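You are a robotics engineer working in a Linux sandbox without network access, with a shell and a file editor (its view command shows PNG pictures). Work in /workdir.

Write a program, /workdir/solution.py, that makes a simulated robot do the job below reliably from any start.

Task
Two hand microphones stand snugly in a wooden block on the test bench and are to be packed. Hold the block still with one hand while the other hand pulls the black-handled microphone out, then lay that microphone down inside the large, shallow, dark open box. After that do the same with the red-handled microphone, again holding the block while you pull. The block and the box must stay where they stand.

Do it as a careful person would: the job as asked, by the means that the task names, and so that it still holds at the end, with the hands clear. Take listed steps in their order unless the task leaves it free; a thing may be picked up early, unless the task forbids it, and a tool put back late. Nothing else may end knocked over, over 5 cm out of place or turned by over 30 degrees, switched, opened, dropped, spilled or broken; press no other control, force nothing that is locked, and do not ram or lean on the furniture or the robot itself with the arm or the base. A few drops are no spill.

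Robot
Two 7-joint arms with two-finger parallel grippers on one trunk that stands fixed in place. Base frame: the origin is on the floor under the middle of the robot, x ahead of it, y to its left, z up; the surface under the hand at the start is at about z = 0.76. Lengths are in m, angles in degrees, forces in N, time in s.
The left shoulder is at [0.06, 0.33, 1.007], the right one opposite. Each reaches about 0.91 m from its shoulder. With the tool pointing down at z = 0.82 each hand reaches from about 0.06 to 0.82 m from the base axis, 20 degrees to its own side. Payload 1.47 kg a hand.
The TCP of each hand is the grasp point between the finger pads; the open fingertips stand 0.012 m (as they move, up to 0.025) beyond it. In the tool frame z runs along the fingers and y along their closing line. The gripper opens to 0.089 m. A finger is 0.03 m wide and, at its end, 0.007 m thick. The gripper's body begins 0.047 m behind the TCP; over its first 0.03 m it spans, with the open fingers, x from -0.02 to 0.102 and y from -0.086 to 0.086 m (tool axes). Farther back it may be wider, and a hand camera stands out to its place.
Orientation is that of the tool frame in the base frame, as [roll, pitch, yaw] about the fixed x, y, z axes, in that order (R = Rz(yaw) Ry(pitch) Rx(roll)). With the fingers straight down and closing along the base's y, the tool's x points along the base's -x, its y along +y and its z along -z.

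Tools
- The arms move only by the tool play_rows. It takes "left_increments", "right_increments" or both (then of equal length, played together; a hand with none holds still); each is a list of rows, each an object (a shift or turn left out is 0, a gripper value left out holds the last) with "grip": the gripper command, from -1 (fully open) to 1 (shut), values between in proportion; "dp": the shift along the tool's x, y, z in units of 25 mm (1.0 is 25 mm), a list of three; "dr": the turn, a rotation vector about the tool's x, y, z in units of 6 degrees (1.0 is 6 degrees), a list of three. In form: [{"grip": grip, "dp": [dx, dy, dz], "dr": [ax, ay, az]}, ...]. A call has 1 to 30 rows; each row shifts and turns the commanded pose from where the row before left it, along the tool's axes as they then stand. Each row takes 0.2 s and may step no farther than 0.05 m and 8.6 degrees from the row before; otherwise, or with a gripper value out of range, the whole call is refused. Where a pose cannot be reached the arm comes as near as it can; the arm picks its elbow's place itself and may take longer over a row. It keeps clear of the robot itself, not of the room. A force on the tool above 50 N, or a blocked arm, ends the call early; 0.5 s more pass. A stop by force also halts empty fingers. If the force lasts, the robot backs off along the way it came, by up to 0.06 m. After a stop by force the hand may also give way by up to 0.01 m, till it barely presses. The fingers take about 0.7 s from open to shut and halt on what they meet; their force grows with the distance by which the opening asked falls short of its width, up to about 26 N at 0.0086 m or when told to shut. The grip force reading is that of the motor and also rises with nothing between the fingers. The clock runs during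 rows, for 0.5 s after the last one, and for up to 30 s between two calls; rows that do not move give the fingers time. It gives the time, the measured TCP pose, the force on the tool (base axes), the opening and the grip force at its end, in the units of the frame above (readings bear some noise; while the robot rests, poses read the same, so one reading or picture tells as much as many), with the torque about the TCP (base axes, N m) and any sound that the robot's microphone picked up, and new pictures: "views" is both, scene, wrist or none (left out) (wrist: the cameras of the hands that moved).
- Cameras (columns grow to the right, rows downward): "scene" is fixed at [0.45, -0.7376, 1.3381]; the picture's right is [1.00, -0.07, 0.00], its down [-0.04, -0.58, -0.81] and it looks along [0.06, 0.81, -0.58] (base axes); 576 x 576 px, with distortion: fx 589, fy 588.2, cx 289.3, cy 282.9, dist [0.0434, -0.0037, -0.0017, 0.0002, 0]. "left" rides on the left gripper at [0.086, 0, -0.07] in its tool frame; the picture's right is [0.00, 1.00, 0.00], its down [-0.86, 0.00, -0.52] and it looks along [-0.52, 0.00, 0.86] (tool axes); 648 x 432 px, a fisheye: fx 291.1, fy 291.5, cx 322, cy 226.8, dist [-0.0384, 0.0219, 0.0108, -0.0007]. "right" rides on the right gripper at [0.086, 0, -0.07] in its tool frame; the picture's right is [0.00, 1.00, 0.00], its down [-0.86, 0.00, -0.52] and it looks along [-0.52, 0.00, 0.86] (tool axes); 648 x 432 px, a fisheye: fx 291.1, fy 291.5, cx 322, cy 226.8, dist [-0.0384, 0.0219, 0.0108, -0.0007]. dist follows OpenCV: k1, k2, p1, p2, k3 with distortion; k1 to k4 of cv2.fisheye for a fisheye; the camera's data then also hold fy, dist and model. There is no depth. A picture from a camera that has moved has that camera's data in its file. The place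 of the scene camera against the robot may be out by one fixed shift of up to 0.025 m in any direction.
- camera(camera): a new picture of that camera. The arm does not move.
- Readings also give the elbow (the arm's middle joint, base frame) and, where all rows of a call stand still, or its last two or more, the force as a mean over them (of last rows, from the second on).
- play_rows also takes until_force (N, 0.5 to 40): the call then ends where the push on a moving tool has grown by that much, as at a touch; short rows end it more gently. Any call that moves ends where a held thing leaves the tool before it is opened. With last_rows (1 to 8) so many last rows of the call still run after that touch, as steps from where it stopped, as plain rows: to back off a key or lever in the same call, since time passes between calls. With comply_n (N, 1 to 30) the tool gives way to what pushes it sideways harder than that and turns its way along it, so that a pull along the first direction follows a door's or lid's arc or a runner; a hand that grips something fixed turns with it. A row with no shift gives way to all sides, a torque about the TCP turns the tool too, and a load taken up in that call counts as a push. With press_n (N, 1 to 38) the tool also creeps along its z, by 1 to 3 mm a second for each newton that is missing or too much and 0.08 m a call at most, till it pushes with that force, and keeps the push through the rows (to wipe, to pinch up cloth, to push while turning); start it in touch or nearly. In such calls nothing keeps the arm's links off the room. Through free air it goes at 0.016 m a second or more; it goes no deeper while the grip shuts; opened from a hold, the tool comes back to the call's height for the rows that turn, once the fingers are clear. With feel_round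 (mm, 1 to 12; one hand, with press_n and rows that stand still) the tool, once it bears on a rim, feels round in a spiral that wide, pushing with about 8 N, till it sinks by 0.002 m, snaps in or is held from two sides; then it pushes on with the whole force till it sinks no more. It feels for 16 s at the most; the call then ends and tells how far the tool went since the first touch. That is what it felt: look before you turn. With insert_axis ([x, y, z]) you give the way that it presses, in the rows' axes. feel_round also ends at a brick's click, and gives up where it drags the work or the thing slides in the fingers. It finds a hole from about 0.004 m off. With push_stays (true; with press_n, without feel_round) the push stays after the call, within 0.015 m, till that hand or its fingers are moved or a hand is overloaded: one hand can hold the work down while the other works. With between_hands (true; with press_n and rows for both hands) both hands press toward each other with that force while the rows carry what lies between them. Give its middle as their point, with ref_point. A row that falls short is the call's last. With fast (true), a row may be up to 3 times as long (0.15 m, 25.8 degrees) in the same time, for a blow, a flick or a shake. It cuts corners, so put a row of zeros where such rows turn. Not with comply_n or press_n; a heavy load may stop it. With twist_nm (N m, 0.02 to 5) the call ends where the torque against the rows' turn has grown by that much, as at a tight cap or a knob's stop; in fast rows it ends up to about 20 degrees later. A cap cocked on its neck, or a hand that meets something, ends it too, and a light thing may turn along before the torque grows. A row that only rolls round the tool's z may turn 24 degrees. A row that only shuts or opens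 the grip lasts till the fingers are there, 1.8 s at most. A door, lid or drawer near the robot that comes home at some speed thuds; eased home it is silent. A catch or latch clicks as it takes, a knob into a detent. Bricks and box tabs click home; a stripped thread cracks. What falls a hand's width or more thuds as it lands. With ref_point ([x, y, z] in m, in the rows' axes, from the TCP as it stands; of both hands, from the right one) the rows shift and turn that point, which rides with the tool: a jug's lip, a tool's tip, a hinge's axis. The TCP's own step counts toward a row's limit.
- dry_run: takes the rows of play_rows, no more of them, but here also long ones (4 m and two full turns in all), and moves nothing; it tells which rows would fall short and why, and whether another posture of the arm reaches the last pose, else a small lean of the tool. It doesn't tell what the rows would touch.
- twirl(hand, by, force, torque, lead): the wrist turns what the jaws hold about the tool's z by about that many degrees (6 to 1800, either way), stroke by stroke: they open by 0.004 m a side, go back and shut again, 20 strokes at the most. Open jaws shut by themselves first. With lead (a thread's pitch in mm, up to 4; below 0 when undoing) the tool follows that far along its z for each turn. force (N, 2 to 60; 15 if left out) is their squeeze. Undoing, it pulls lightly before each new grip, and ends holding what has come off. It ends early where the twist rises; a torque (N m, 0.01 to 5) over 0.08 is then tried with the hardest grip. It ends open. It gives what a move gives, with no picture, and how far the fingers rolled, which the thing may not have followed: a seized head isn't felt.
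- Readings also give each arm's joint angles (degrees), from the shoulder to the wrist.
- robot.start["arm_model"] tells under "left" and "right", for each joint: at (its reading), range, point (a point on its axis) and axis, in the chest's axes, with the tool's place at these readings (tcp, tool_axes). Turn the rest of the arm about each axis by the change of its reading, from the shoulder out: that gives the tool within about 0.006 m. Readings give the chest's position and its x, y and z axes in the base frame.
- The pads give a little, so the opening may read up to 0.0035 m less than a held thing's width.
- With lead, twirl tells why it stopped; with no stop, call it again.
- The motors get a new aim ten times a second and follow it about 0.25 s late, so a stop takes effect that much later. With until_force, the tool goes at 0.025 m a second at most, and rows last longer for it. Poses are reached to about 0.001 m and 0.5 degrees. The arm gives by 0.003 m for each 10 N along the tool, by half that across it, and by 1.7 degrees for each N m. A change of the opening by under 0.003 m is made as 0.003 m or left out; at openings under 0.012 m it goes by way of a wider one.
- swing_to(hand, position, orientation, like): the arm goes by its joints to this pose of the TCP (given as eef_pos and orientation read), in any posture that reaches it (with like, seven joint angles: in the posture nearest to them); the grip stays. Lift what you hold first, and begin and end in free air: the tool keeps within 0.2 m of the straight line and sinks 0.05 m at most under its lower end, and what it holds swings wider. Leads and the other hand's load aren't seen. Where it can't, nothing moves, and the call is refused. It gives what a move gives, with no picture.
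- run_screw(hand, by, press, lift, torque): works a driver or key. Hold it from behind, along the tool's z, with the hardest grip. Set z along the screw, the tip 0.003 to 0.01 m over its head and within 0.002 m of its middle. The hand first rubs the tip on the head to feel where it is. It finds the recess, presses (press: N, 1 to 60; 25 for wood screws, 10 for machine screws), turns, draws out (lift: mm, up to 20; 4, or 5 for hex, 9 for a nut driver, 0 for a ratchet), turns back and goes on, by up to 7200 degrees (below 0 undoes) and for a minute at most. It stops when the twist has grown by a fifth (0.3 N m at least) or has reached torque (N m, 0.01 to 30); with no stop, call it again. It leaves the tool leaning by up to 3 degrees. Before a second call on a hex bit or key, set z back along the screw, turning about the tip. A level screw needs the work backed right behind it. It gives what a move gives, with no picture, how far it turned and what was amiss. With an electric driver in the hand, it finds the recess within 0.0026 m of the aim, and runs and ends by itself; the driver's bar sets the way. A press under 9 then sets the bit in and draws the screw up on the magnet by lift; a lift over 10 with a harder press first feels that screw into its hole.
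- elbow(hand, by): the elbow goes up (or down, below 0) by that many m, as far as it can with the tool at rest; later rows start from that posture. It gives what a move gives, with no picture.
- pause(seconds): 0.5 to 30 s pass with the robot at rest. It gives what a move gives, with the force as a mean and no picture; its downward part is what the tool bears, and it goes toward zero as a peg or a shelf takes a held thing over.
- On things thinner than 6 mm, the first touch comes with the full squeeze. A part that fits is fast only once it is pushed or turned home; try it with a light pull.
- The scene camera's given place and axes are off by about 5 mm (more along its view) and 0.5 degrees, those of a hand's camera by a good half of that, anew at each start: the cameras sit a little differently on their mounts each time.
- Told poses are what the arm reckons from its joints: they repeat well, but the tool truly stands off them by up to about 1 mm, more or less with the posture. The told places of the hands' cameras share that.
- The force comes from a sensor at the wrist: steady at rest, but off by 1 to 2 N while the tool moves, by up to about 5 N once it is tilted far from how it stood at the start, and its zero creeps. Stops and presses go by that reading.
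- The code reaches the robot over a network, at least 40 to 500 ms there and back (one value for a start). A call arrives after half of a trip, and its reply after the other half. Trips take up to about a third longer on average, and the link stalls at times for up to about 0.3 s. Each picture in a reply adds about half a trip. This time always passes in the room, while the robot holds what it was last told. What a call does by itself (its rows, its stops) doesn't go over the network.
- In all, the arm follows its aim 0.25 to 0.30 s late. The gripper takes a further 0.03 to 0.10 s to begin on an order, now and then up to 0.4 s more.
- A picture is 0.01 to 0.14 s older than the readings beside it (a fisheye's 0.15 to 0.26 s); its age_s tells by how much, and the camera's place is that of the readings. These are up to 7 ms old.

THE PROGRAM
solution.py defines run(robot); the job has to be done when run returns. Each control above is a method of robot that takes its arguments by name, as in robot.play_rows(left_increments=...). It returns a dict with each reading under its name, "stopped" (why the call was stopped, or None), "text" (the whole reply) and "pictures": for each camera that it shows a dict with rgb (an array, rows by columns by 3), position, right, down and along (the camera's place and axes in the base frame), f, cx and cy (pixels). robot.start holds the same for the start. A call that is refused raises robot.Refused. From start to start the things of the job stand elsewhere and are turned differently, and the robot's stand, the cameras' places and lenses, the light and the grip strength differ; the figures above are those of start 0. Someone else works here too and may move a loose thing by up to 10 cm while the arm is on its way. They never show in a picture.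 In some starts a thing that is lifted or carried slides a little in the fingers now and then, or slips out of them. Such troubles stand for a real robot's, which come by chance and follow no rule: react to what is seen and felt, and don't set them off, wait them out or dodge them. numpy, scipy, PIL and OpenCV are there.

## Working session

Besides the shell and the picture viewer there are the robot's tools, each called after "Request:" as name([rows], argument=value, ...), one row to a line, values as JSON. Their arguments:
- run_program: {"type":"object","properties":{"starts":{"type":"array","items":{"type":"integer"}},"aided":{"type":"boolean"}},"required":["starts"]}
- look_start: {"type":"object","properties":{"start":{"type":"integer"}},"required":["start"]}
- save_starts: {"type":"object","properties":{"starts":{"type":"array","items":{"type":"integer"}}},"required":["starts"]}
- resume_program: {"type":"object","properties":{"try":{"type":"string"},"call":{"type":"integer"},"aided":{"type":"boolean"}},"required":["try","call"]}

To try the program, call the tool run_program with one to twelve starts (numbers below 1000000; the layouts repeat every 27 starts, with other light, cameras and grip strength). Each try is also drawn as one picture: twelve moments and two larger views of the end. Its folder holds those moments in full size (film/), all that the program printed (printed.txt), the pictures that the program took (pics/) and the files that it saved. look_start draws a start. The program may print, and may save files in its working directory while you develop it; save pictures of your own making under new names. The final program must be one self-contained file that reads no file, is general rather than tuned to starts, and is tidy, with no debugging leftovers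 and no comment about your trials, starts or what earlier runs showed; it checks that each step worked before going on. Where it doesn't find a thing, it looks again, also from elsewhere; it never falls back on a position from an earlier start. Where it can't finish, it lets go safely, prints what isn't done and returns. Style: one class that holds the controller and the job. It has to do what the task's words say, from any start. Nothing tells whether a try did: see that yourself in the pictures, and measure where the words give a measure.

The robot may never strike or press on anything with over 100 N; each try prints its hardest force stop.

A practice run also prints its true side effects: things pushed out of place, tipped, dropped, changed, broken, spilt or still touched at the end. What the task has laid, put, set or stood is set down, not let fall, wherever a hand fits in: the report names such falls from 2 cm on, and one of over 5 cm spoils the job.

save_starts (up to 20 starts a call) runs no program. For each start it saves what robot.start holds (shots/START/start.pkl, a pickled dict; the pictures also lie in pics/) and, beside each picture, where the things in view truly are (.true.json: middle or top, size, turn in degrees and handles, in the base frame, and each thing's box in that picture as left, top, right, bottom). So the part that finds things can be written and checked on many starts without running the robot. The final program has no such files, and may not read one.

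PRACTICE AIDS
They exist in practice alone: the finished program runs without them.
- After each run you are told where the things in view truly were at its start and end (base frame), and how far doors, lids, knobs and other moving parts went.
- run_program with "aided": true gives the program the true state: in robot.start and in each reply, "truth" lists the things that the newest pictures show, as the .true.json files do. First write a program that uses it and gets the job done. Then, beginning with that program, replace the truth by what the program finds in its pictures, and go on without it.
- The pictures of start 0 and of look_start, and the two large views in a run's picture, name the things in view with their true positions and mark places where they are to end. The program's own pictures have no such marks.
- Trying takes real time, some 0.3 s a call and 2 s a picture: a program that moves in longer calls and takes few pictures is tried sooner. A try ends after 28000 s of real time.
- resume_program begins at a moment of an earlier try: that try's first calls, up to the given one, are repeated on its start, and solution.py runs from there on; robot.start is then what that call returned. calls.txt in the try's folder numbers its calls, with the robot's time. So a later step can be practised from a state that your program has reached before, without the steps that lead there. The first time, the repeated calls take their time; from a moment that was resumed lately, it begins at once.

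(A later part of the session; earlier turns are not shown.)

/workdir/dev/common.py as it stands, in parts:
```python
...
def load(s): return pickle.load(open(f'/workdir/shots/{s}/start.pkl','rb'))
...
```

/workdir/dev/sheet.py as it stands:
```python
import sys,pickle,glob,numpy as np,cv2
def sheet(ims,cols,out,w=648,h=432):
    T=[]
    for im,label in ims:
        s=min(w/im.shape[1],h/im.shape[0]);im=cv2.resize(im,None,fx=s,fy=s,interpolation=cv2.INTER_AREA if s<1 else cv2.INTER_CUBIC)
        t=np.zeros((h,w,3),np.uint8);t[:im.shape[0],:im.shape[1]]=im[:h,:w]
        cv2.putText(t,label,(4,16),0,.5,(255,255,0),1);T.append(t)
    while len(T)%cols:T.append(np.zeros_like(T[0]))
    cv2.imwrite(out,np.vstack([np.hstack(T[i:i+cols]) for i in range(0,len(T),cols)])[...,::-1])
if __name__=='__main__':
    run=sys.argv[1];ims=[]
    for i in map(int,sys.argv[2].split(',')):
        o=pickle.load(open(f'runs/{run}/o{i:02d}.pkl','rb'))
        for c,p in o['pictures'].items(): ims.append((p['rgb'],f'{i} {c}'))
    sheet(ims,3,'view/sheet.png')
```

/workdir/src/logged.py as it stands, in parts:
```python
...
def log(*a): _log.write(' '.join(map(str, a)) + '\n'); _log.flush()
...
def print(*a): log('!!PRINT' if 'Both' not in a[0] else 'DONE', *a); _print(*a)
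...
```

Request:
run_program(starts=[105,106,85,86,87,89,90,91], aided=true)

```text
start 105: the program ran to its end; ended at 314 s after 200 calls; force stops 0; side effects: none; picture: runs/009_start105/film.png
truly, at the start (base frame, m): microphone block middle [0.856, 0.106, 0.79], turned -75.0 degrees; black hand microphone middle [0.848, 0.135, 0.857], turned -75.0 degrees; flat gift box top [0.538, -0.16, 0.763], turned -145.0 degrees; red hand microphone middle [0.863, 0.077, 0.857], turned -75.0 degrees; flat gift box middle [0.538, -0.16, 0.778], turned -145.0 degrees; sponge middle [0.583, -0.428, 0.776]; clear adapter pack middle [0.665, -0.346, 0.768], turned -144.0 degrees; blue AA cell middle [0.723, -0.239, 0.767], turned -100.0 degrees; orange AA cell middle [0.75, -0.304, 0.767], turned -140.0 degrees; green AA cell middle [0.781, -0.194, 0.767], turned -121.0 degrees; white AA cell middle [0.785, -0.254, 0.767], turned -157.0 degrees
truly, at the end (base frame, m): microphone block middle [0.856, 0.106, 0.79], turned -75.0 degrees; black hand microphone middle [0.848, 0.135, 0.857], turned -75.0 degrees; flat gift box top [0.538, -0.16, 0.763], turned -145.0 degrees; red hand microphone middle [0.863, 0.077, 0.857], turned -75.0 degrees; copy button middle [0.922, -0.032, 0.799], slid to -0.0 (shut 0.0, open 0.002); cell tester cradle spring contact middle [0.868, -0.132, 0.79], slid to -0.0 (shut 0.0, open 0.005); backup drive power switch middle [0.958, -0.026, 0.8], turned to -12.0 degrees (shut -12.0, open 12.0); red memory card middle [0.943, -0.064, 0.795], turned -146.0 degrees; card backup drive middle [0.933, -0.049, 0.778], turned -146.0 degrees; cell test button middle [0.853, -0.165, 0.785], slid to -0.0 (shut 0.0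, open 0.002); cell tester middle [0.877, -0.162, 0.776], turned -125.0 degrees; erase button middle [1.005, 0.024, 0.805], slid to -0.0 (shut 0.0, open 0.002); green AA cell middle [0.781, -0.194, 0.767], turned -121.0 degrees; stop button middle [1.02, 0.045, 0.805], slid to -0.0 (shut 0.0, open 0.002); record button middle [1.036, 0.065, 0.805], slid to -0.0 (shut 0.0, open 0.002); blue AA cell middle [0.723, -0.239, 0.767], turned -100.0 degrees
truly, parts that move: copy button slides from 0 (shut) to 2 (open) mm: -0 at the start, -0 to -0 on the way, -0 at the end; stop button slides from 0 (shut) to 2 (open) mm: -0 at the start, -0 to -0 on the way, -0 at the end; erase button slides from 0 (shut) to 2 (open) mm: -0 at the start, -0 to -0 on the way, -0 at the end; record button slides from 0 (shut) to 2 (open) mm: -0 at the start, -0 to -0 on the way, -0 at the end; recorder power switch turns from -12 (shut) to 12 (open) degrees: -12 at the start, -12 to -12 on the way, -12 at the end; backup drive power switch turns from -12 (shut) to 12 (open) degrees: -12 at the start, -12 to -12 on the way, -12 at the end; cell tester cradle spring contact slides from 0 (shut) to 5 (open) mm: -0 at the start, -0 to -0 on the way, -0 at the end; cell test button slides from 0 (shut) to 2 (open) mm: -0 at the start, -0 to -0 on the way, -0 at the end
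Trouble: the microphones are not seen in the block.
Trouble: the microphones are not seen in the block.
Trouble: the microphones are not seen in the block.
Trouble: the microphones are not seen in the block.
Trouble: the microphones are not seen in the block.
Trouble: the microphones are not seen in the block.
Trouble: the microphones are not seen in the block.
Not done: the black microphone is not packed.
Not done: the red microphone is not packed.

start 106: the program ran to its end; ended at 325 s after 200 calls; force stops 0; side effects: none; picture: runs/009_start106/film.png
truly, at the start (base frame, m): microphone block middle [0.856, 0.106, 0.79], turned -75.0 degrees; black hand microphone middle [0.848, 0.135, 0.857], turned -75.0 degrees; flat gift box top [0.421, -0.254, 0.763], turned -41.0 degrees; red hand microphone middle [0.863, 0.077, 0.857], turned -75.0 degrees; flat gift box middle [0.421, -0.254, 0.778], turned -41.0 degrees; blue AA cell middle [0.723, -0.239, 0.767], turned -100.0 degrees; clear adapter pack middle [0.665, -0.346, 0.768], turned -144.0 degrees; sponge middle [0.583, -0.428, 0.776]; green AA cell middle [0.781, -0.194, 0.767], turned -121.0 degrees
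truly, at the end (base frame, m): microphone block middle [0.856, 0.106, 0.79], turned -75.0 degrees; black hand microphone middle [0.848, 0.135, 0.857], turned -75.0 degrees; flat gift box top [0.421, -0.254, 0.763], turned -41.0 degrees; red hand microphone middle [0.864, 0.078, 0.857], turned -75.0 degrees; copy button middle [0.922, -0.032, 0.799], slid to -0.0 (shut 0.0, open 0.002); backup drive power switch middle [0.958, -0.026, 0.8], turned to -12.0 degrees (shut -12.0, open 12.0); red memory card middle [0.943, -0.064, 0.795], turned -146.0 degrees; card backup drive middle [0.933, -0.049, 0.778], turned -146.0 degrees; cell test button middle [0.853, -0.165, 0.785], slid to -0.0 (shut 0.0, open 0.002); cell tester middle [0.877, -0.163, 0.776], turned -125.0 degrees; erase button middle [1.005, 0.024, 0.805], slid to -0.0 (shut 0.0, open 0.002); green AA cell middle [0.781, -0.194, 0.767], turned -121.0 degrees; stop button middle [1.02, 0.045, 0.805], slid to -0.0 (shut 0.0, open 0.002); record button middle [1.036, 0.065, 0.805], slid to -0.0 (shut 0.0, open 0.002); blue AA cell middle [0.723, -0.239, 0.767], turned -100.0 degrees; recorder power switch middle [1.053, 0.087, 0.806], turned to -12.0 degrees (shut -12.0, open 12.0)
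truly, parts that move: copy button slides from 0 (shut) to 2 (open) mm: -0 at the start, -0 to -0 on the way, -0 at the end; erase button slides from 0 (shut) to 2 (open) mm: -0 at the start, -0 to -0 on the way, -0 at the end; stop button slides from 0 (shut) to 2 (open) mm: -0 at the start, -0 to -0 on the way, -0 at the end; backup drive power switch turns from -12 (shut) to 12 (open) degrees: -12 at the start, -12 to -12 on the way, -12 at the end; record button slides from 0 (shut) to 2 (open) mm: -0 at the start, -0 to -0 on the way, -0 at the end; recorder power switch turns from -12 (shut) to 12 (open) degrees: -12 at the start, -12 to -12 on the way, -12 at the end; cell test button slides from 0 (shut) to 2 (open) mm: -0 at the start, -0 to -0 on the way, -0 at the end; cell tester cradle spring contact slides from 0 (shut) to 5 (open) mm: -0 at the start, -0 to -0 on the way, -0 at the end
Trouble: the microphones are not seen in the block.
Trouble: the microphones are not seen in the block.
Trouble: the microphones are not seen in the block.
Trouble: the microphones are not seen in the block.
Trouble: the microphones are not seen in the block.
Trouble: the microphones are not seen in the block.
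Trouble: the microphones are not seen in the block.
Not done: the black microphone is not packed.
Not done: the red microphone is not packed.

start 85: the program ran to its end; ended at 112 s after 62 calls; force stops 0; side effects: none; picture: runs/009_start85/film.png
truly, at the start (base frame, m): microphone block middle [0.82, 0.071, 0.79], turned -75.0 degrees; black hand microphone middle [0.812, 0.1, 0.857], turned -75.0 degrees; flat gift box top [0.552, -0.114, 0.763], turned -129.0 degrees; red hand microphone middle [0.828, 0.042, 0.857], turned -75.0 degrees; flat gift box middle [0.552, -0.114, 0.778], turned -129.0 degrees; blue AA cell middle [0.687, -0.274, 0.767], turned -100.0 degrees; clear adapter pack middle [0.629, -0.382, 0.768], turned -144.0 degrees; sponge middle [0.548, -0.463, 0.776]; green AA cell middle [0.746, -0.23, 0.767], turned -121.0 degrees; orange AA cell middle [0.714, -0.339, 0.767], turned -140.0 degrees; white AA cell middle [0.75, -0.29, 0.767], turned -157.0 degrees; cell test button middle [0.818, -0.201, 0.785], slid to -0.0 (shut 0.0, open 0.002)
truly, at the end (base frame, m): microphone block middle [0.821, 0.07, 0.79], turned -75.0 degrees; black hand microphone middle [0.584, -0.141, 0.783], turned -37.0 degrees; flat gift box top [0.552, -0.114, 0.763], turned -129.0 degrees; red hand microphone middle [0.517, -0.088, 0.783], turned -37.0 degrees; flat gift box middle [0.552, -0.114, 0.778], turned -129.0 degrees; record button middle [1.001, 0.03, 0.805], slid to -0.0 (shut 0.0, open 0.002); recorder power switch middle [1.018, 0.052, 0.806], turned to -12.0 degrees (shut -12.0, open 12.0); stop button middle [0.985, 0.009, 0.805], slid to -0.0 (shut 0.0, open 0.002); erase button middle [0.969, -0.011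, 0.805], slid to -0.0 (shut 0.0, open 0.002); copy button middle [0.886, -0.067, 0.799], slid to -0.0 (shut 0.0, open 0.002); blue AA cell middle [0.687, -0.274, 0.767], turned -100.0 degrees; backup drive power switch middle [0.922, -0.061, 0.8], turned to -12.0 degrees (shut -12.0, open 12.0); green AA cell middle [0.746, -0.23, 0.767], turned -121.0 degrees; card backup drive middle [0.898, -0.085, 0.778], turned -146.0 degrees; field recorder middle [1.02, -0.002, 0.781], turned -127.0 degrees; red memory card middle [0.908, -0.1, 0.795], turned -146.0 degrees
truly, parts that move: cell test button slides from 0 (shut) to 2 (open) mm: -0 at the start, -0 to -0 on the way, -0 at the end; copy button slides from 0 (shut) to 2 (open) mm: -0 at the start, -0 to -0 on the way, -0 at the end; backup drive power switch turns from -12 (shut) to 12 (open) degrees: -12 at the start, -12 to -12 on the way, -12 at the end; cell tester cradle spring contact slides from 0 (shut) to 5 (open) mm: -0 at the start, -0 to -0 on the way, -0 at the end; erase button slides from 0 (shut) to 2 (open) mm: -0 at the start, -0 to -0 on the way, -0 at the end; stop button slides from 0 (shut) to 2 (open) mm: -0 at the start, -0 to -0 on the way, -0 at the end; record button slides from 0 (shut) to 2 (open) mm: -0 at the start, -0 to -0 on the way, -0 at the end; recorder power switch turns from -12 (shut) to 12 (open) degrees: -12 at the start, -12 to -12 on the way, -12 at the end
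Both microphones lie in the box.

start 86: the program ran to its end; ended at 111 s after 87 calls; force stops 0; side effects: none; picture: runs/009_start86/film.png
truly, at the start (base frame, m): microphone block middle [0.785, 0.106, 0.79], turned -75.0 degrees; black hand microphone middle [0.777, 0.135, 0.857], turned -75.0 degrees; flat gift box top [0.521, -0.074, 0.763], turned 54.0 degrees; red hand microphone middle [0.793, 0.077, 0.857], turned -75.0 degrees; blue AA cell middle [0.652, -0.239, 0.767], turned -100.0 degrees; clear adapter pack middle [0.594, -0.346, 0.768], turned -144.0 degrees; orange AA cell middle [0.679, -0.304, 0.767], turned -140.0 degrees; white AA cell middle [0.714, -0.254, 0.767], turned -157.0 degrees; green AA cell middle [0.711, -0.194, 0.767], turned -121.0 degrees; flat gift box middle [0.521, -0.074, 0.778], turned 54.0 degrees; sponge middle [0.513, -0.428, 0.776]; cell test button middle [0.782, -0.165, 0.785], slid to -0.0 (shut 0.0, open 0.002); insulating tape middle [0.778, -0.325, 0.769], turned -135.0 degrees; stubby screwdriver middle [0.728, -0.431, 0.776], turned -125.0 degrees; cell tester middle [0.806, -0.162, 0.776], turned -125.0 degrees; charger drain button middle [0.894, -0.28, 0.787], slid to -0.0 (shut 0.0, open 0.002)
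truly, at the end (base frame, m): microphone block middle [0.783, 0.104, 0.79], turned -74.0 degrees; black hand microphone middle [0.554, -0.107, 0.783], turned -38.0 degrees; flat gift box top [0.521, -0.074, 0.763], turned 54.0 degrees; red hand microphone middle [0.791, 0.075, 0.857], turned -74.0 degrees; flat gift box middle [0.521, -0.074, 0.778], turned 54.0 degrees; blue AA cell middle [0.652, -0.239, 0.767], turned -100.0 degrees; green AA cell middle [0.711, -0.194, 0.767], turned -121.0 degrees; white AA cell middle [0.714, -0.254, 0.767], turned -157.0 degrees; cell test button middle [0.782, -0.165, 0.785], slid to -0.0 (shut 0.0, open 0.002); cell tester cradle spring contact middle [0.798, -0.132, 0.79], slid to -0.0 (shut 0.0, open 0.005); orange AA cell middle [0.679, -0.304, 0.767], turned -140.0 degrees; clear adapter pack middle [0.594, -0.346, 0.768], turned -144.0 degrees; cell tester middle [0.806, -0.162, 0.776], turned -125.0 degrees; copy button middle [0.851, -0.032, 0.799], slid to -0.0 (shut 0.0, open 0.002); red memory card middle [0.873, -0.064, 0.795], turned -146.0 degrees; sponge middle [0.513, -0.428, 0.776]
truly, parts that move: cell test button slides from 0 (shut) to 2 (open) mm: -0 at the start, -0 to -0 on the way, -0 at the end; charger drain button slides from 0 (shut) to 2 (open) mm: -0 at the start, -0 to -0 on the way, -0 at the end; copy button slides from 0 (shut) to 2 (open) mm: -0 at the start, -0 to -0 on the way, -0 at the end; backup drive power switch turns from -12 (shut) to 12 (open) degrees: -12 at the start, -12 to -12 on the way, -12 at the end; erase button slides from 0 (shut) to 2 (open) mm: -0 at the start, -0 to -0 on the way, -0 at the end; stop button slides from 0 (shut) to 2 (open) mm: -0 at the start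, -0 to -0 on the way, -0 at the end; record button slides from 0 (shut) to 2 (open) mm: -0 at the start, -0 to -0 on the way, -0 at the end; recorder power switch turns from -12 (shut) to 12 (open) degrees: -12 at the start, -12 to -12 on the way, -12 at the end
Trouble: the box is not seen near where it was.
Trouble: the box is not seen near where it was.
Trouble: the box is not seen near where it was.
Trouble: the box is not seen near where it was.
Trouble: the box is not seen near where it was.
Trouble: the box is not seen near where it was.
Trouble: the box is not seen near where it was.
Not done: the black microphone is not packed.
Not done: the red microphone is not packed.

start 87: the program ran to its end; ended at 118 s after 62 calls; force stops 0; side effects: none; picture: runs/009_start87/film.png
truly, at the start (base frame, m): microphone block middle [0.785, 0.036, 0.79], turned -75.0 degrees; black hand microphone middle [0.777, 0.064, 0.857], turned -75.0 degrees; flat gift box top [0.441, -0.279, 0.763], turned 50.0 degrees; red hand microphone middle [0.793, 0.007, 0.857], turned -75.0 degrees; flat gift box middle [0.441, -0.279, 0.778], turned 50.0 degrees; blue AA cell middle [0.652, -0.31, 0.767], turned -100.0 degrees; clear adapter pack middle [0.594, -0.417, 0.768], turned -144.0 degrees; green AA cell middle [0.711, -0.265, 0.767], turned -121.0 degrees; orange AA cell middle [0.679, -0.375, 0.767], turned -140.0 degrees; white AA cell middle [0.714, -0.325, 0.767], turned -157.0 degrees; sponge middle [0.513, -0.498, 0.776]; cell test button middle [0.782, -0.236, 0.785], slid to -0.0 (shut 0.0, open 0.002); cell tester cradle spring contact middle [0.798, -0.203, 0.79], slid to -0.0 (shut 0.0, open 0.005); cell tester middle [0.806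, -0.233, 0.776], turned -125.0 degrees
truly, at the end (base frame, m): microphone block middle [0.786, 0.035, 0.79], turned -75.0 degrees; black hand microphone middle [0.471, -0.304, 0.783], turned -39.0 degrees; flat gift box top [0.441, -0.279, 0.763], turned 50.0 degrees; red hand microphone middle [0.408, -0.247, 0.783], turned -40.0 degrees; flat gift box middle [0.441, -0.279, 0.778], turned 50.0 degrees; record button middle [0.965, -0.005, 0.805], slid to -0.0 (shut 0.0, open 0.002); recorder power switch middle [0.982, 0.017, 0.806], turned to -12.0 degrees (shut -12.0, open 12.0); stop button middle [0.95, -0.026, 0.805], slid to -0.0 (shut 0.0, open 0.002); erase button middle [0.934, -0.047, 0.805], slid to -0.0 (shut 0.0, open 0.002); blue AA cell middle [0.652, -0.31, 0.767], turned -100.0 degrees; clear adapter pack middle [0.594, -0.417, 0.768], turned -144.0 degrees; copy button middle [0.851, -0.103, 0.799], slid to -0.0 (shut 0.0, open 0.002); backup drive power switch middle [0.887, -0.097, 0.8], turned to -12.0 degrees (shut -12.0, open 12.0); sponge middle [0.513, -0.498, 0.776]; card backup drive middle [0.863, -0.12, 0.778], turned -146.0 degrees; field recorder middle [0.984, -0.037, 0.781], turned -127.0 degrees
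truly, parts that move: cell test button slides from 0 (shut) to 2 (open) mm: -0 at the start, -0 to -0 on the way, -0 at the end; cell tester cradle spring contact slides from 0 (shut) to 5 (open) mm: -0 at the start, -0 to -0 on the way, -0 at the end; copy button slides from 0 (shut) to 2 (open) mm: -0 at the start, -0 to -0 on the way, -0 at the end; backup drive power switch turns from -12 (shut) to 12 (open) degrees: -12 at the start, -12 to -12 on the way, -12 at the end; erase button slides from 0 (shut) to 2 (open) mm: -0 at the start, -0 to -0 on the way, -0 at the end; stop button slides from 0 (shut) to 2 (open) mm: -0 at the start, -0 to -0 on the way, -0 at the end; record button slides from 0 (shut) to 2 (open) mm: -0 at the start, -0 to -0 on the way, -0 at the end; recorder power switch turns from -12 (shut) to 12 (open) degrees: -12 at the start, -12 to -12 on the way, -12 at the end
Both microphones lie in the box.

start 89: the program ran to its end; ended at 121 s after 62 calls; force stops 0; side effects: none; picture: runs/009_start89/film.png
truly, at the start (base frame, m): microphone block middle [0.82, 0.071, 0.79], turned -75.0 degrees; black hand microphone middle [0.812, 0.1, 0.857], turned -75.0 degrees; flat gift box top [0.573, -0.112, 0.763], turned -151.0 degrees; red hand microphone middle [0.828, 0.042, 0.857], turned -75.0 degrees; flat gift box middle [0.573, -0.112, 0.778], turned -151.0 degrees; blue AA cell middle [0.687, -0.274, 0.767], turned -100.0 degrees; clear adapter pack middle [0.629, -0.382, 0.768], turned -144.0 degrees; green AA cell middle [0.746, -0.23, 0.767], turned -121.0 degrees; sponge middle [0.548, -0.463, 0.776]; orange AA cell middle [0.714, -0.339, 0.767], turned -140.0 degrees; white AA cell middle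 [0.75, -0.29, 0.767], turned -157.0 degrees
truly, at the end (base frame, m): microphone block middle [0.823, 0.069, 0.79], turned -76.0 degrees; black hand microphone middle [0.592, -0.15, 0.783], turned -61.0 degrees; flat gift box top [0.573, -0.112, 0.763], turned -151.0 degrees; red hand microphone middle [0.552, -0.077, 0.783], turned -60.0 degrees; flat gift box middle [0.573, -0.112, 0.778], turned -151.0 degrees; recorder power switch middle [1.018, 0.052, 0.806], turned to -12.0 degrees (shut -12.0, open 12.0); record button middle [1.001, 0.03, 0.805], slid to -0.0 (shut 0.0, open 0.002); stop button middle [0.985, 0.009, 0.805], slid to -0.0 (shut 0.0, open 0.002); erase button middle [0.969, -0.012, 0.805], slid to -0.0 (shut 0.0, open 0.002); blue AA cell middle [0.687, -0.274, 0.767], turned -100.0 degrees; copy button middle [0.886, -0.067, 0.799], slid to -0.0 (shut 0.0, open 0.002); green AA cell middle [0.746, -0.23, 0.767], turned -121.0 degrees; backup drive power switch middle [0.922, -0.062, 0.8], turned to -12.0 degrees (shut -12.0, open 12.0); card backup drive middle [0.898, -0.085, 0.778], turned -146.0 degrees; field recorder middle [1.02, -0.002, 0.781], turned -127.0 degrees; red memory card middle [0.908, -0.1, 0.795], turned -146.0 degrees
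truly, parts that move: copy button slides from 0 (shut) to 2 (open) mm: -0 at the start, -0 to -0 on the way, -0 at the end; backup drive power switch turns from -12 (shut) to 12 (open) degrees: -12 at the start, -12 to -12 on the way, -12 at the end; cell tester cradle spring contact slides from 0 (shut) to 5 (open) mm: -0 at the start, -0 to -0 on the way, -0 at the end; erase button slides from 0 (shut) to 2 (open) mm: -0 at the start, -0 to -0 on the way, -0 at the end; stop button slides from 0 (shut) to 2 (open) mm: -0 at the start, -0 to -0 on the way, -0 at the end; cell test button slides from 0 (shut) to 2 (open) mm: -0 at the start, -0 to -0 on the way, -0 at the end; record button slides from 0 (shut) to 2 (open) mm: -0 at the start, -0 to -0 on the way, -0 at the end; recorder power switch turns from -12 (shut) to 12 (open) degrees: -12 at the start, -12 to -12 on the way, -12 at the end
Both microphones lie in the box.

start 90: the program ran to its end; ended at 106 s after 62 calls; force stops 0; side effects: none; picture: runs/009_start90/film.png
truly, at the start (base frame, m): microphone block middle [0.785, 0.106, 0.79], turned -75.0 degrees; black hand microphone middle [0.777, 0.135, 0.857], turned -75.0 degrees; flat gift box top [0.468, -0.164, 0.763], turned -132.0 degrees; red hand microphone middle [0.793, 0.077, 0.857], turned -75.0 degrees; flat gift box middle [0.468, -0.164, 0.778], turned -132.0 degrees; blue AA cell middle [0.652, -0.239, 0.767], turned -100.0 degrees
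truly, at the end (base frame, m): microphone block middle [0.786, 0.106, 0.79], turned -76.0 degrees; black hand microphone middle [0.505, -0.186, 0.783], turned -43.0 degrees; flat gift box top [0.468, -0.164, 0.763], turned -132.0 degrees; red hand microphone middle [0.442, -0.126, 0.783], turned -43.0 degrees; flat gift box middle [0.468, -0.164, 0.778], turned -132.0 degrees; blue AA cell middle [0.652, -0.239, 0.767], turned -100.0 degrees; record button middle [0.965, 0.065, 0.805], slid to -0.0 (shut 0.0, open 0.002); recorder power switch middle [0.982, 0.088, 0.806], turned to -12.0 degrees (shut -12.0, open 12.0); stop button middle [0.95, 0.045, 0.805], slid to -0.0 (shut 0.0, open 0.002); erase button middle [0.934, 0.024, 0.805], slid to -0.0 (shut 0.0, open 0.002); copy button middle [0.851, -0.032, 0.799], slid to -0.0 (shut 0.0, open 0.002); backup drive power switch middle [0.887, -0.026, 0.8], turned to -12.0 degrees (shut -12.0, open 12.0); green AA cell middle [0.711, -0.194, 0.767], turned -121.0 degrees; clear adapter pack middle [0.594, -0.346, 0.768], turned -144.0 degrees; card backup drive middle [0.863, -0.049, 0.778], turned -146.0 degrees; orange AA cell middle [0.679, -0.304, 0.767], turned -140.0 degrees
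truly, parts that move: copy button slides from 0 (shut) to 2 (open) mm: -0 at the start, -0 to -0 on the way, -0 at the end; backup drive power switch turns from -12 (shut) to 12 (open) degrees: -12 at the start, -12 to -12 on the way, -12 at the end; cell tester cradle spring contact slides from 0 (shut) to 5 (open) mm: -0 at the start, -0 to -0 on the way, -0 at the end; erase button slides from 0 (shut) to 2 (open) mm: -0 at the start, -0 to -0 on the way, -0 at the end; stop button slides from 0 (shut) to 2 (open) mm: -0 at the start, -0 to -0 on the way, -0 at the end; cell test button slides from 0 (shut) to 2 (open) mm: -0 at the start, -0 to -0 on the way, -0 at the end; record button slides from 0 (shut) to 2 (open) mm: -0 at the start, -0 to -0 on the way, -0 at the end; recorder power switch turns from -12 (shut) to 12 (open) degrees: -12 at the start, -12 to -12 on the way, -12 at the end
Both microphones lie in the box.

start 91: the program ran to its end; ended at 119 s after 64 calls; force stops 0; side effects: none; picture: runs/009_start91/film.png
truly, at the start (base frame, m): microphone block middle [0.785, 0.036, 0.79], turned -75.0 degrees; black hand microphone middle [0.777, 0.064, 0.857], turned -75.0 degrees; flat gift box top [0.521, -0.159, 0.763], turned 49.0 degrees; red hand microphone middle [0.793, 0.007, 0.857], turned -75.0 degrees; flat gift box middle [0.521, -0.159, 0.778], turned 49.0 degrees; blue AA cell middle [0.652, -0.31, 0.767], turned -100.0 degrees; clear adapter pack middle [0.594, -0.417, 0.768], turned -144.0 degrees; green AA cell middle [0.711, -0.265, 0.767], turned -121.0 degrees; sponge middle [0.513, -0.498, 0.776]; orange AA cell middle [0.679, -0.375, 0.767], turned -140.0 degrees; white AA cell middle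 [0.714, -0.325, 0.767], turned -157.0 degrees; cell test button middle [0.782, -0.236, 0.785], slid to -0.0 (shut 0.0, open 0.002); cell tester middle [0.806, -0.233, 0.776], turned -125.0 degrees; insulating tape middle [0.778, -0.396, 0.769], turned -135.0 degrees
truly, at the end (base frame, m): microphone block middle [0.784, 0.033, 0.79], turned -74.0 degrees; black hand microphone middle [0.551, -0.189, 0.783], turned 139.0 degrees; flat gift box top [0.521, -0.159, 0.763], turned 49.0 degrees; red hand microphone middle [0.481, -0.142, 0.783], turned 139.0 degrees; flat gift box middle [0.521, -0.159, 0.778], turned 49.0 degrees; record button middle [0.965, -0.005, 0.805], slid to -0.0 (shut 0.0, open 0.002); recorder power switch middle [0.982, 0.017, 0.806], turned to -12.0 degrees (shut -12.0, open 12.0); stop button middle [0.95, -0.026, 0.805], slid to -0.0 (shut 0.0, open 0.002); blue AA cell middle [0.652, -0.31, 0.767], turned -100.0 degrees; erase button middle [0.934, -0.047, 0.805], slid to -0.0 (shut 0.0, open 0.002); copy button middle [0.851, -0.103, 0.799], slid to -0.0 (shut 0.0, open 0.002); backup drive power switch middle [0.887, -0.097, 0.8], turned to -12.0 degrees (shut -12.0, open 12.0); green AA cell middle [0.711, -0.265, 0.767], turned -121.0 degrees; card backup drive middle [0.863, -0.12, 0.778], turned -146.0 degrees; clear adapter pack middle [0.594, -0.417, 0.768], turned -144.0 degrees; field recorder middle [0.984, -0.037, 0.781], turned -127.0 degrees
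truly, parts that move: cell test button slides from 0 (shut) to 2 (open) mm: -0 at the start, -0 to -0 on the way, -0 at the end; copy button slides from 0 (shut) to 2 (open) mm: -0 at the start, -0 to -0 on the way, -0 at the end; backup drive power switch turns from -12 (shut) to 12 (open) degrees: -12 at the start, -12 to -12 on the way, -12 at the end; erase button slides from 0 (shut) to 2 (open) mm: -0 at the start, -0 to -0 on the way, -0 at the end; stop button slides from 0 (shut) to 2 (open) mm: -0 at the start, -0 to -0 on the way, -0 at the end; record button slides from 0 (shut) to 2 (open) mm: -0 at the start, -0 to -0 on the way, -0 at the end; recorder power switch turns from -12 (shut) to 12 (open) degrees: -12 at the start, -12 to -12 on the way, -12 at the end; level meter power button slides from 0 (shut) to 2 (open) mm: -0 at the start, -0 to -0 on the way, -0 at the end
Both microphones lie in the box.
```

```bash
cd /workdir; cat > dev/see.sh <<'E'
#!/bin/bash
# see.sh run start [lines]
grep -E "SEE|!!|DONE|picture" /workdir/runs/$1_start$2/log.txt | sed -E 's/\[[-0-9. e]+\] like/like/; s/ +/ /g; s/find_//' | awk '/picture/{p=p" #"$2; next} {print $0 p; p=""}' | head -${3:-30} | cut -c1-170
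E
chmod +x dev/see.sh; for s in 105 86; do dev/see.sh 009 $s 16; echo; done; dev/see.sh 009 106 6; grep -h '!!' runs/009_start{85,87,89,90,91}/log.txt | cut -c1-150
cat > dev/stat.py <<'E'
import sys,glob,re,numpy as np
E={}
for r in sys.argv[1:]:
  for f in glob.glob(f'/workdir/runs/{r}_start*/log.txt'):
    who='start'
    for l in open(f):
        if l.startswith('  picture'): who=l.split()[2].replace('/look','')
        m=re.match(r"  SEE (\w+) (.*) (\d+) \[.*like (\S+) (?:err (\S+) mm (\S+) deg)? cpu (\S+)",l)
        if m: E.setdefault((m[1][5:],who[-34:],re.sub(r"[^a-z]","",m[2])),[]).append([float(m[4]),float(m[5] or 0),abs(float(m[6] or 0)),float(m[7])])
for k,v in sorted(E.items()):
    v=np.array(v);print(*k,len(v),'like min %.2f med %.2f | mm med %.1f max %.1f | deg max %.1f | cpu %.1f'%(v[:,0].min(),np.median(v[:,0]),np.median(v[:,1]),v[:,1].max(),v[:,2].max(),v[:,3].max()))
E
python3 dev/stat.py 009
```

```text
 SEE box 3 like 0.94 err 5.0 mm -1.1 deg cpu 1.0
 SEE block ['black', 'red'] 1 like 0.68 err 4.5 mm -0.2 deg cpu 0.4
 SEE block ['black', 'red'] 2 like 0.79 err 2.6 mm 0.8 deg cpu 0.9 #1 #2
 SEE block ['black', 'red'] 2 like 0.81 err 1.8 mm 0.5 deg cpu 0.9 #3 #4
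 SEE block ['black', 'red'] 1 like 0.15 err 1.3 mm 0.3 deg cpu 0.4 #5
!!PRINT Trouble: the microphones are not seen in the block.
!!RECOVER
 SEE box 3 like 0.96 err 3.4 mm -0.6 deg cpu 1.2 #6 #7 #8
 SEE block ('black', 'red') 3 like 0.72 err 2.5 mm -0.1 deg cpu 1.6
 SEE block ['black', 'red'] 2 like 0.84 err 2.4 mm 0.4 deg cpu 0.9 #9 #10
 SEE block ['black', 'red'] 2 like 0.84 err 1.8 mm 0.2 deg cpu 1.0 #11 #12
 SEE block ['black', 'red'] 1 like 0.12 err 1.5 mm 0.1 deg cpu 0.4 #13
!!PRINT Trouble: the microphones are not seen in the block.
!!RECOVER
 SEE box 3 like 0.96 err 3.5 mm -0.6 deg cpu 1.2 #14 #15 #16
 SEE block ('black', 'red') 3 like 0.72 err 2.7 mm 0.4 deg cpu 1.7

 SEE box 3 like 1.00 err 3.1 mm 1.0 deg cpu 1.0
 SEE block ['black', 'red'] 1 like 0.80 err 18.7 mm -0.3 deg cpu 0.4
 SEE block ['black', 'red'] 2 like 0.79 err 1.6 mm 0.4 deg cpu 0.8 #1 #2
 SEE block ['black', 'red'] 2 like 0.74 err 2.5 mm 1.3 deg cpu 0.8 #3 #4
 SEE block ['black', 'red'] 1 like 0.68 err 2.6 mm 0.4 deg cpu 0.4 #5
 SEE box 2 like 0.34 err 2.9 mm 0.6 deg cpu 0.4 #6 #7
!!PRINT Trouble: the box is not seen near where it was.
!!RECOVER
 SEE box 3 like 0.95 err 10.7 mm 0.1 deg cpu 0.6 #8 #9 #10
 SEE box 2 like 0.37 err 4.7 mm 0.5 deg cpu 0.4 #11 #12
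!!PRINT Trouble: the box is not seen near where it was.
!!RECOVER
 SEE box 3 like 0.95 err 12.4 mm 0.6 deg cpu 0.6 #13 #14 #15
 SEE box 2 like 0.35 err 4.4 mm 0.7 deg cpu 0.4 #16 #17
!!PRINT Trouble: the box is not seen near where it was.
!!RECOVER

 SEE box 3 like 1.00 err 10.8 mm -0.1 deg cpu 1.0
 SEE block ['black', 'red'] 1 like 0.64 err 11.2 mm 0.9 deg cpu 0.4
 SEE block ['black', 'red'] 2 like 0.80 err 3.8 mm 0.3 deg cpu 1.0 #1 #2
 SEE block ['black', 'red'] 2 like 0.68 err 2.7 mm 0.4 deg cpu 1.1 #3 #4
 SEE block ['black', 'red'] 1 like 0.30 err 3.8 mm 0.5 deg cpu 0.5 #5
!!PRINT Trouble: the microphones are not seen in the block.
block pull/check_block blackred 40 like min 0.12 med 0.77 | mm med 2.4 max 5.2 | deg max 1.9 | cpu 1.0
block pull/check_block red 10 like min 0.59 med 0.80 | mm med 1.1 max 2.5 | deg max 1.1 | cpu 0.5
block pull/hold_block/check_block blackred 20 like min 0.61 med 0.77 | mm med 1.8 max 3.2 | deg max 2.0 | cpu 1.1
block pull/hold_block/check_block red 5 like min 0.87 med 0.90 | mm med 1.6 max 2.4 | deg max 2.0 | cpu 0.5
block recover/recover_around blackred 12 like min 0.70 med 0.76 | mm med 3.9 max 4.5 | deg max 1.2 | cpu 1.7
block start blackred 8 like min 0.56 med 0.67 | mm med 4.8 max 18.7 | deg max 1.5 | cpu 0.4
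box lay/check_box  17 like min 0.33 med 0.69 | mm med 4.4 max 14.7 | deg max 1.1 | cpu 0.5
box recover/recover/check_box  6 like min 0.95 med 0.95 | mm med 9.8 max 13.0 | deg max 0.6 | cpu 0.7
box recover/recover_around  12 like min 0.88 med 0.94 | mm med 3.5 max 6.4 | deg max 2.4 | cpu 1.3
box start  8 like min 0.92 med 1.00 | mm med 4.3 max 10.8 | deg max 2.5 | cpu 1.0
lying lay black 10 like min 0.77 med 0.91 | mm med 1.9 max 6.4 | deg max 9.2 | cpu 0.2
lying lay red 5 like min 0.95 med 0.98 | mm med 1.9 max 3.4 | deg max 1.5 | cpu 0.2
```

```bash
cd /workdir; cat > dev/sh.py <<'E'
import sys,pickle;sys.path.insert(0,'/workdir/dev')
from sheet import sheet
ims=[]
for a in sys.argv[1:]:
    r,st,ii=a.split(':')
    for i in ii.split(','):
        o=pickle.load(open(f'/workdir/runs/{r}_start{st}/o{int(i):02d}.pkl','rb'))
        ims+=[(p['rgb'],f'{st} #{i} {c}') for c,p in o['pictures'].items()]
sheet(ims,4,'/workdir/view/sheet.png',486,324)
E
python3 dev/sh.py 009:105:5,6,7,8 009:86:6,7,5 009:106:5
```

```text
(no output)
```

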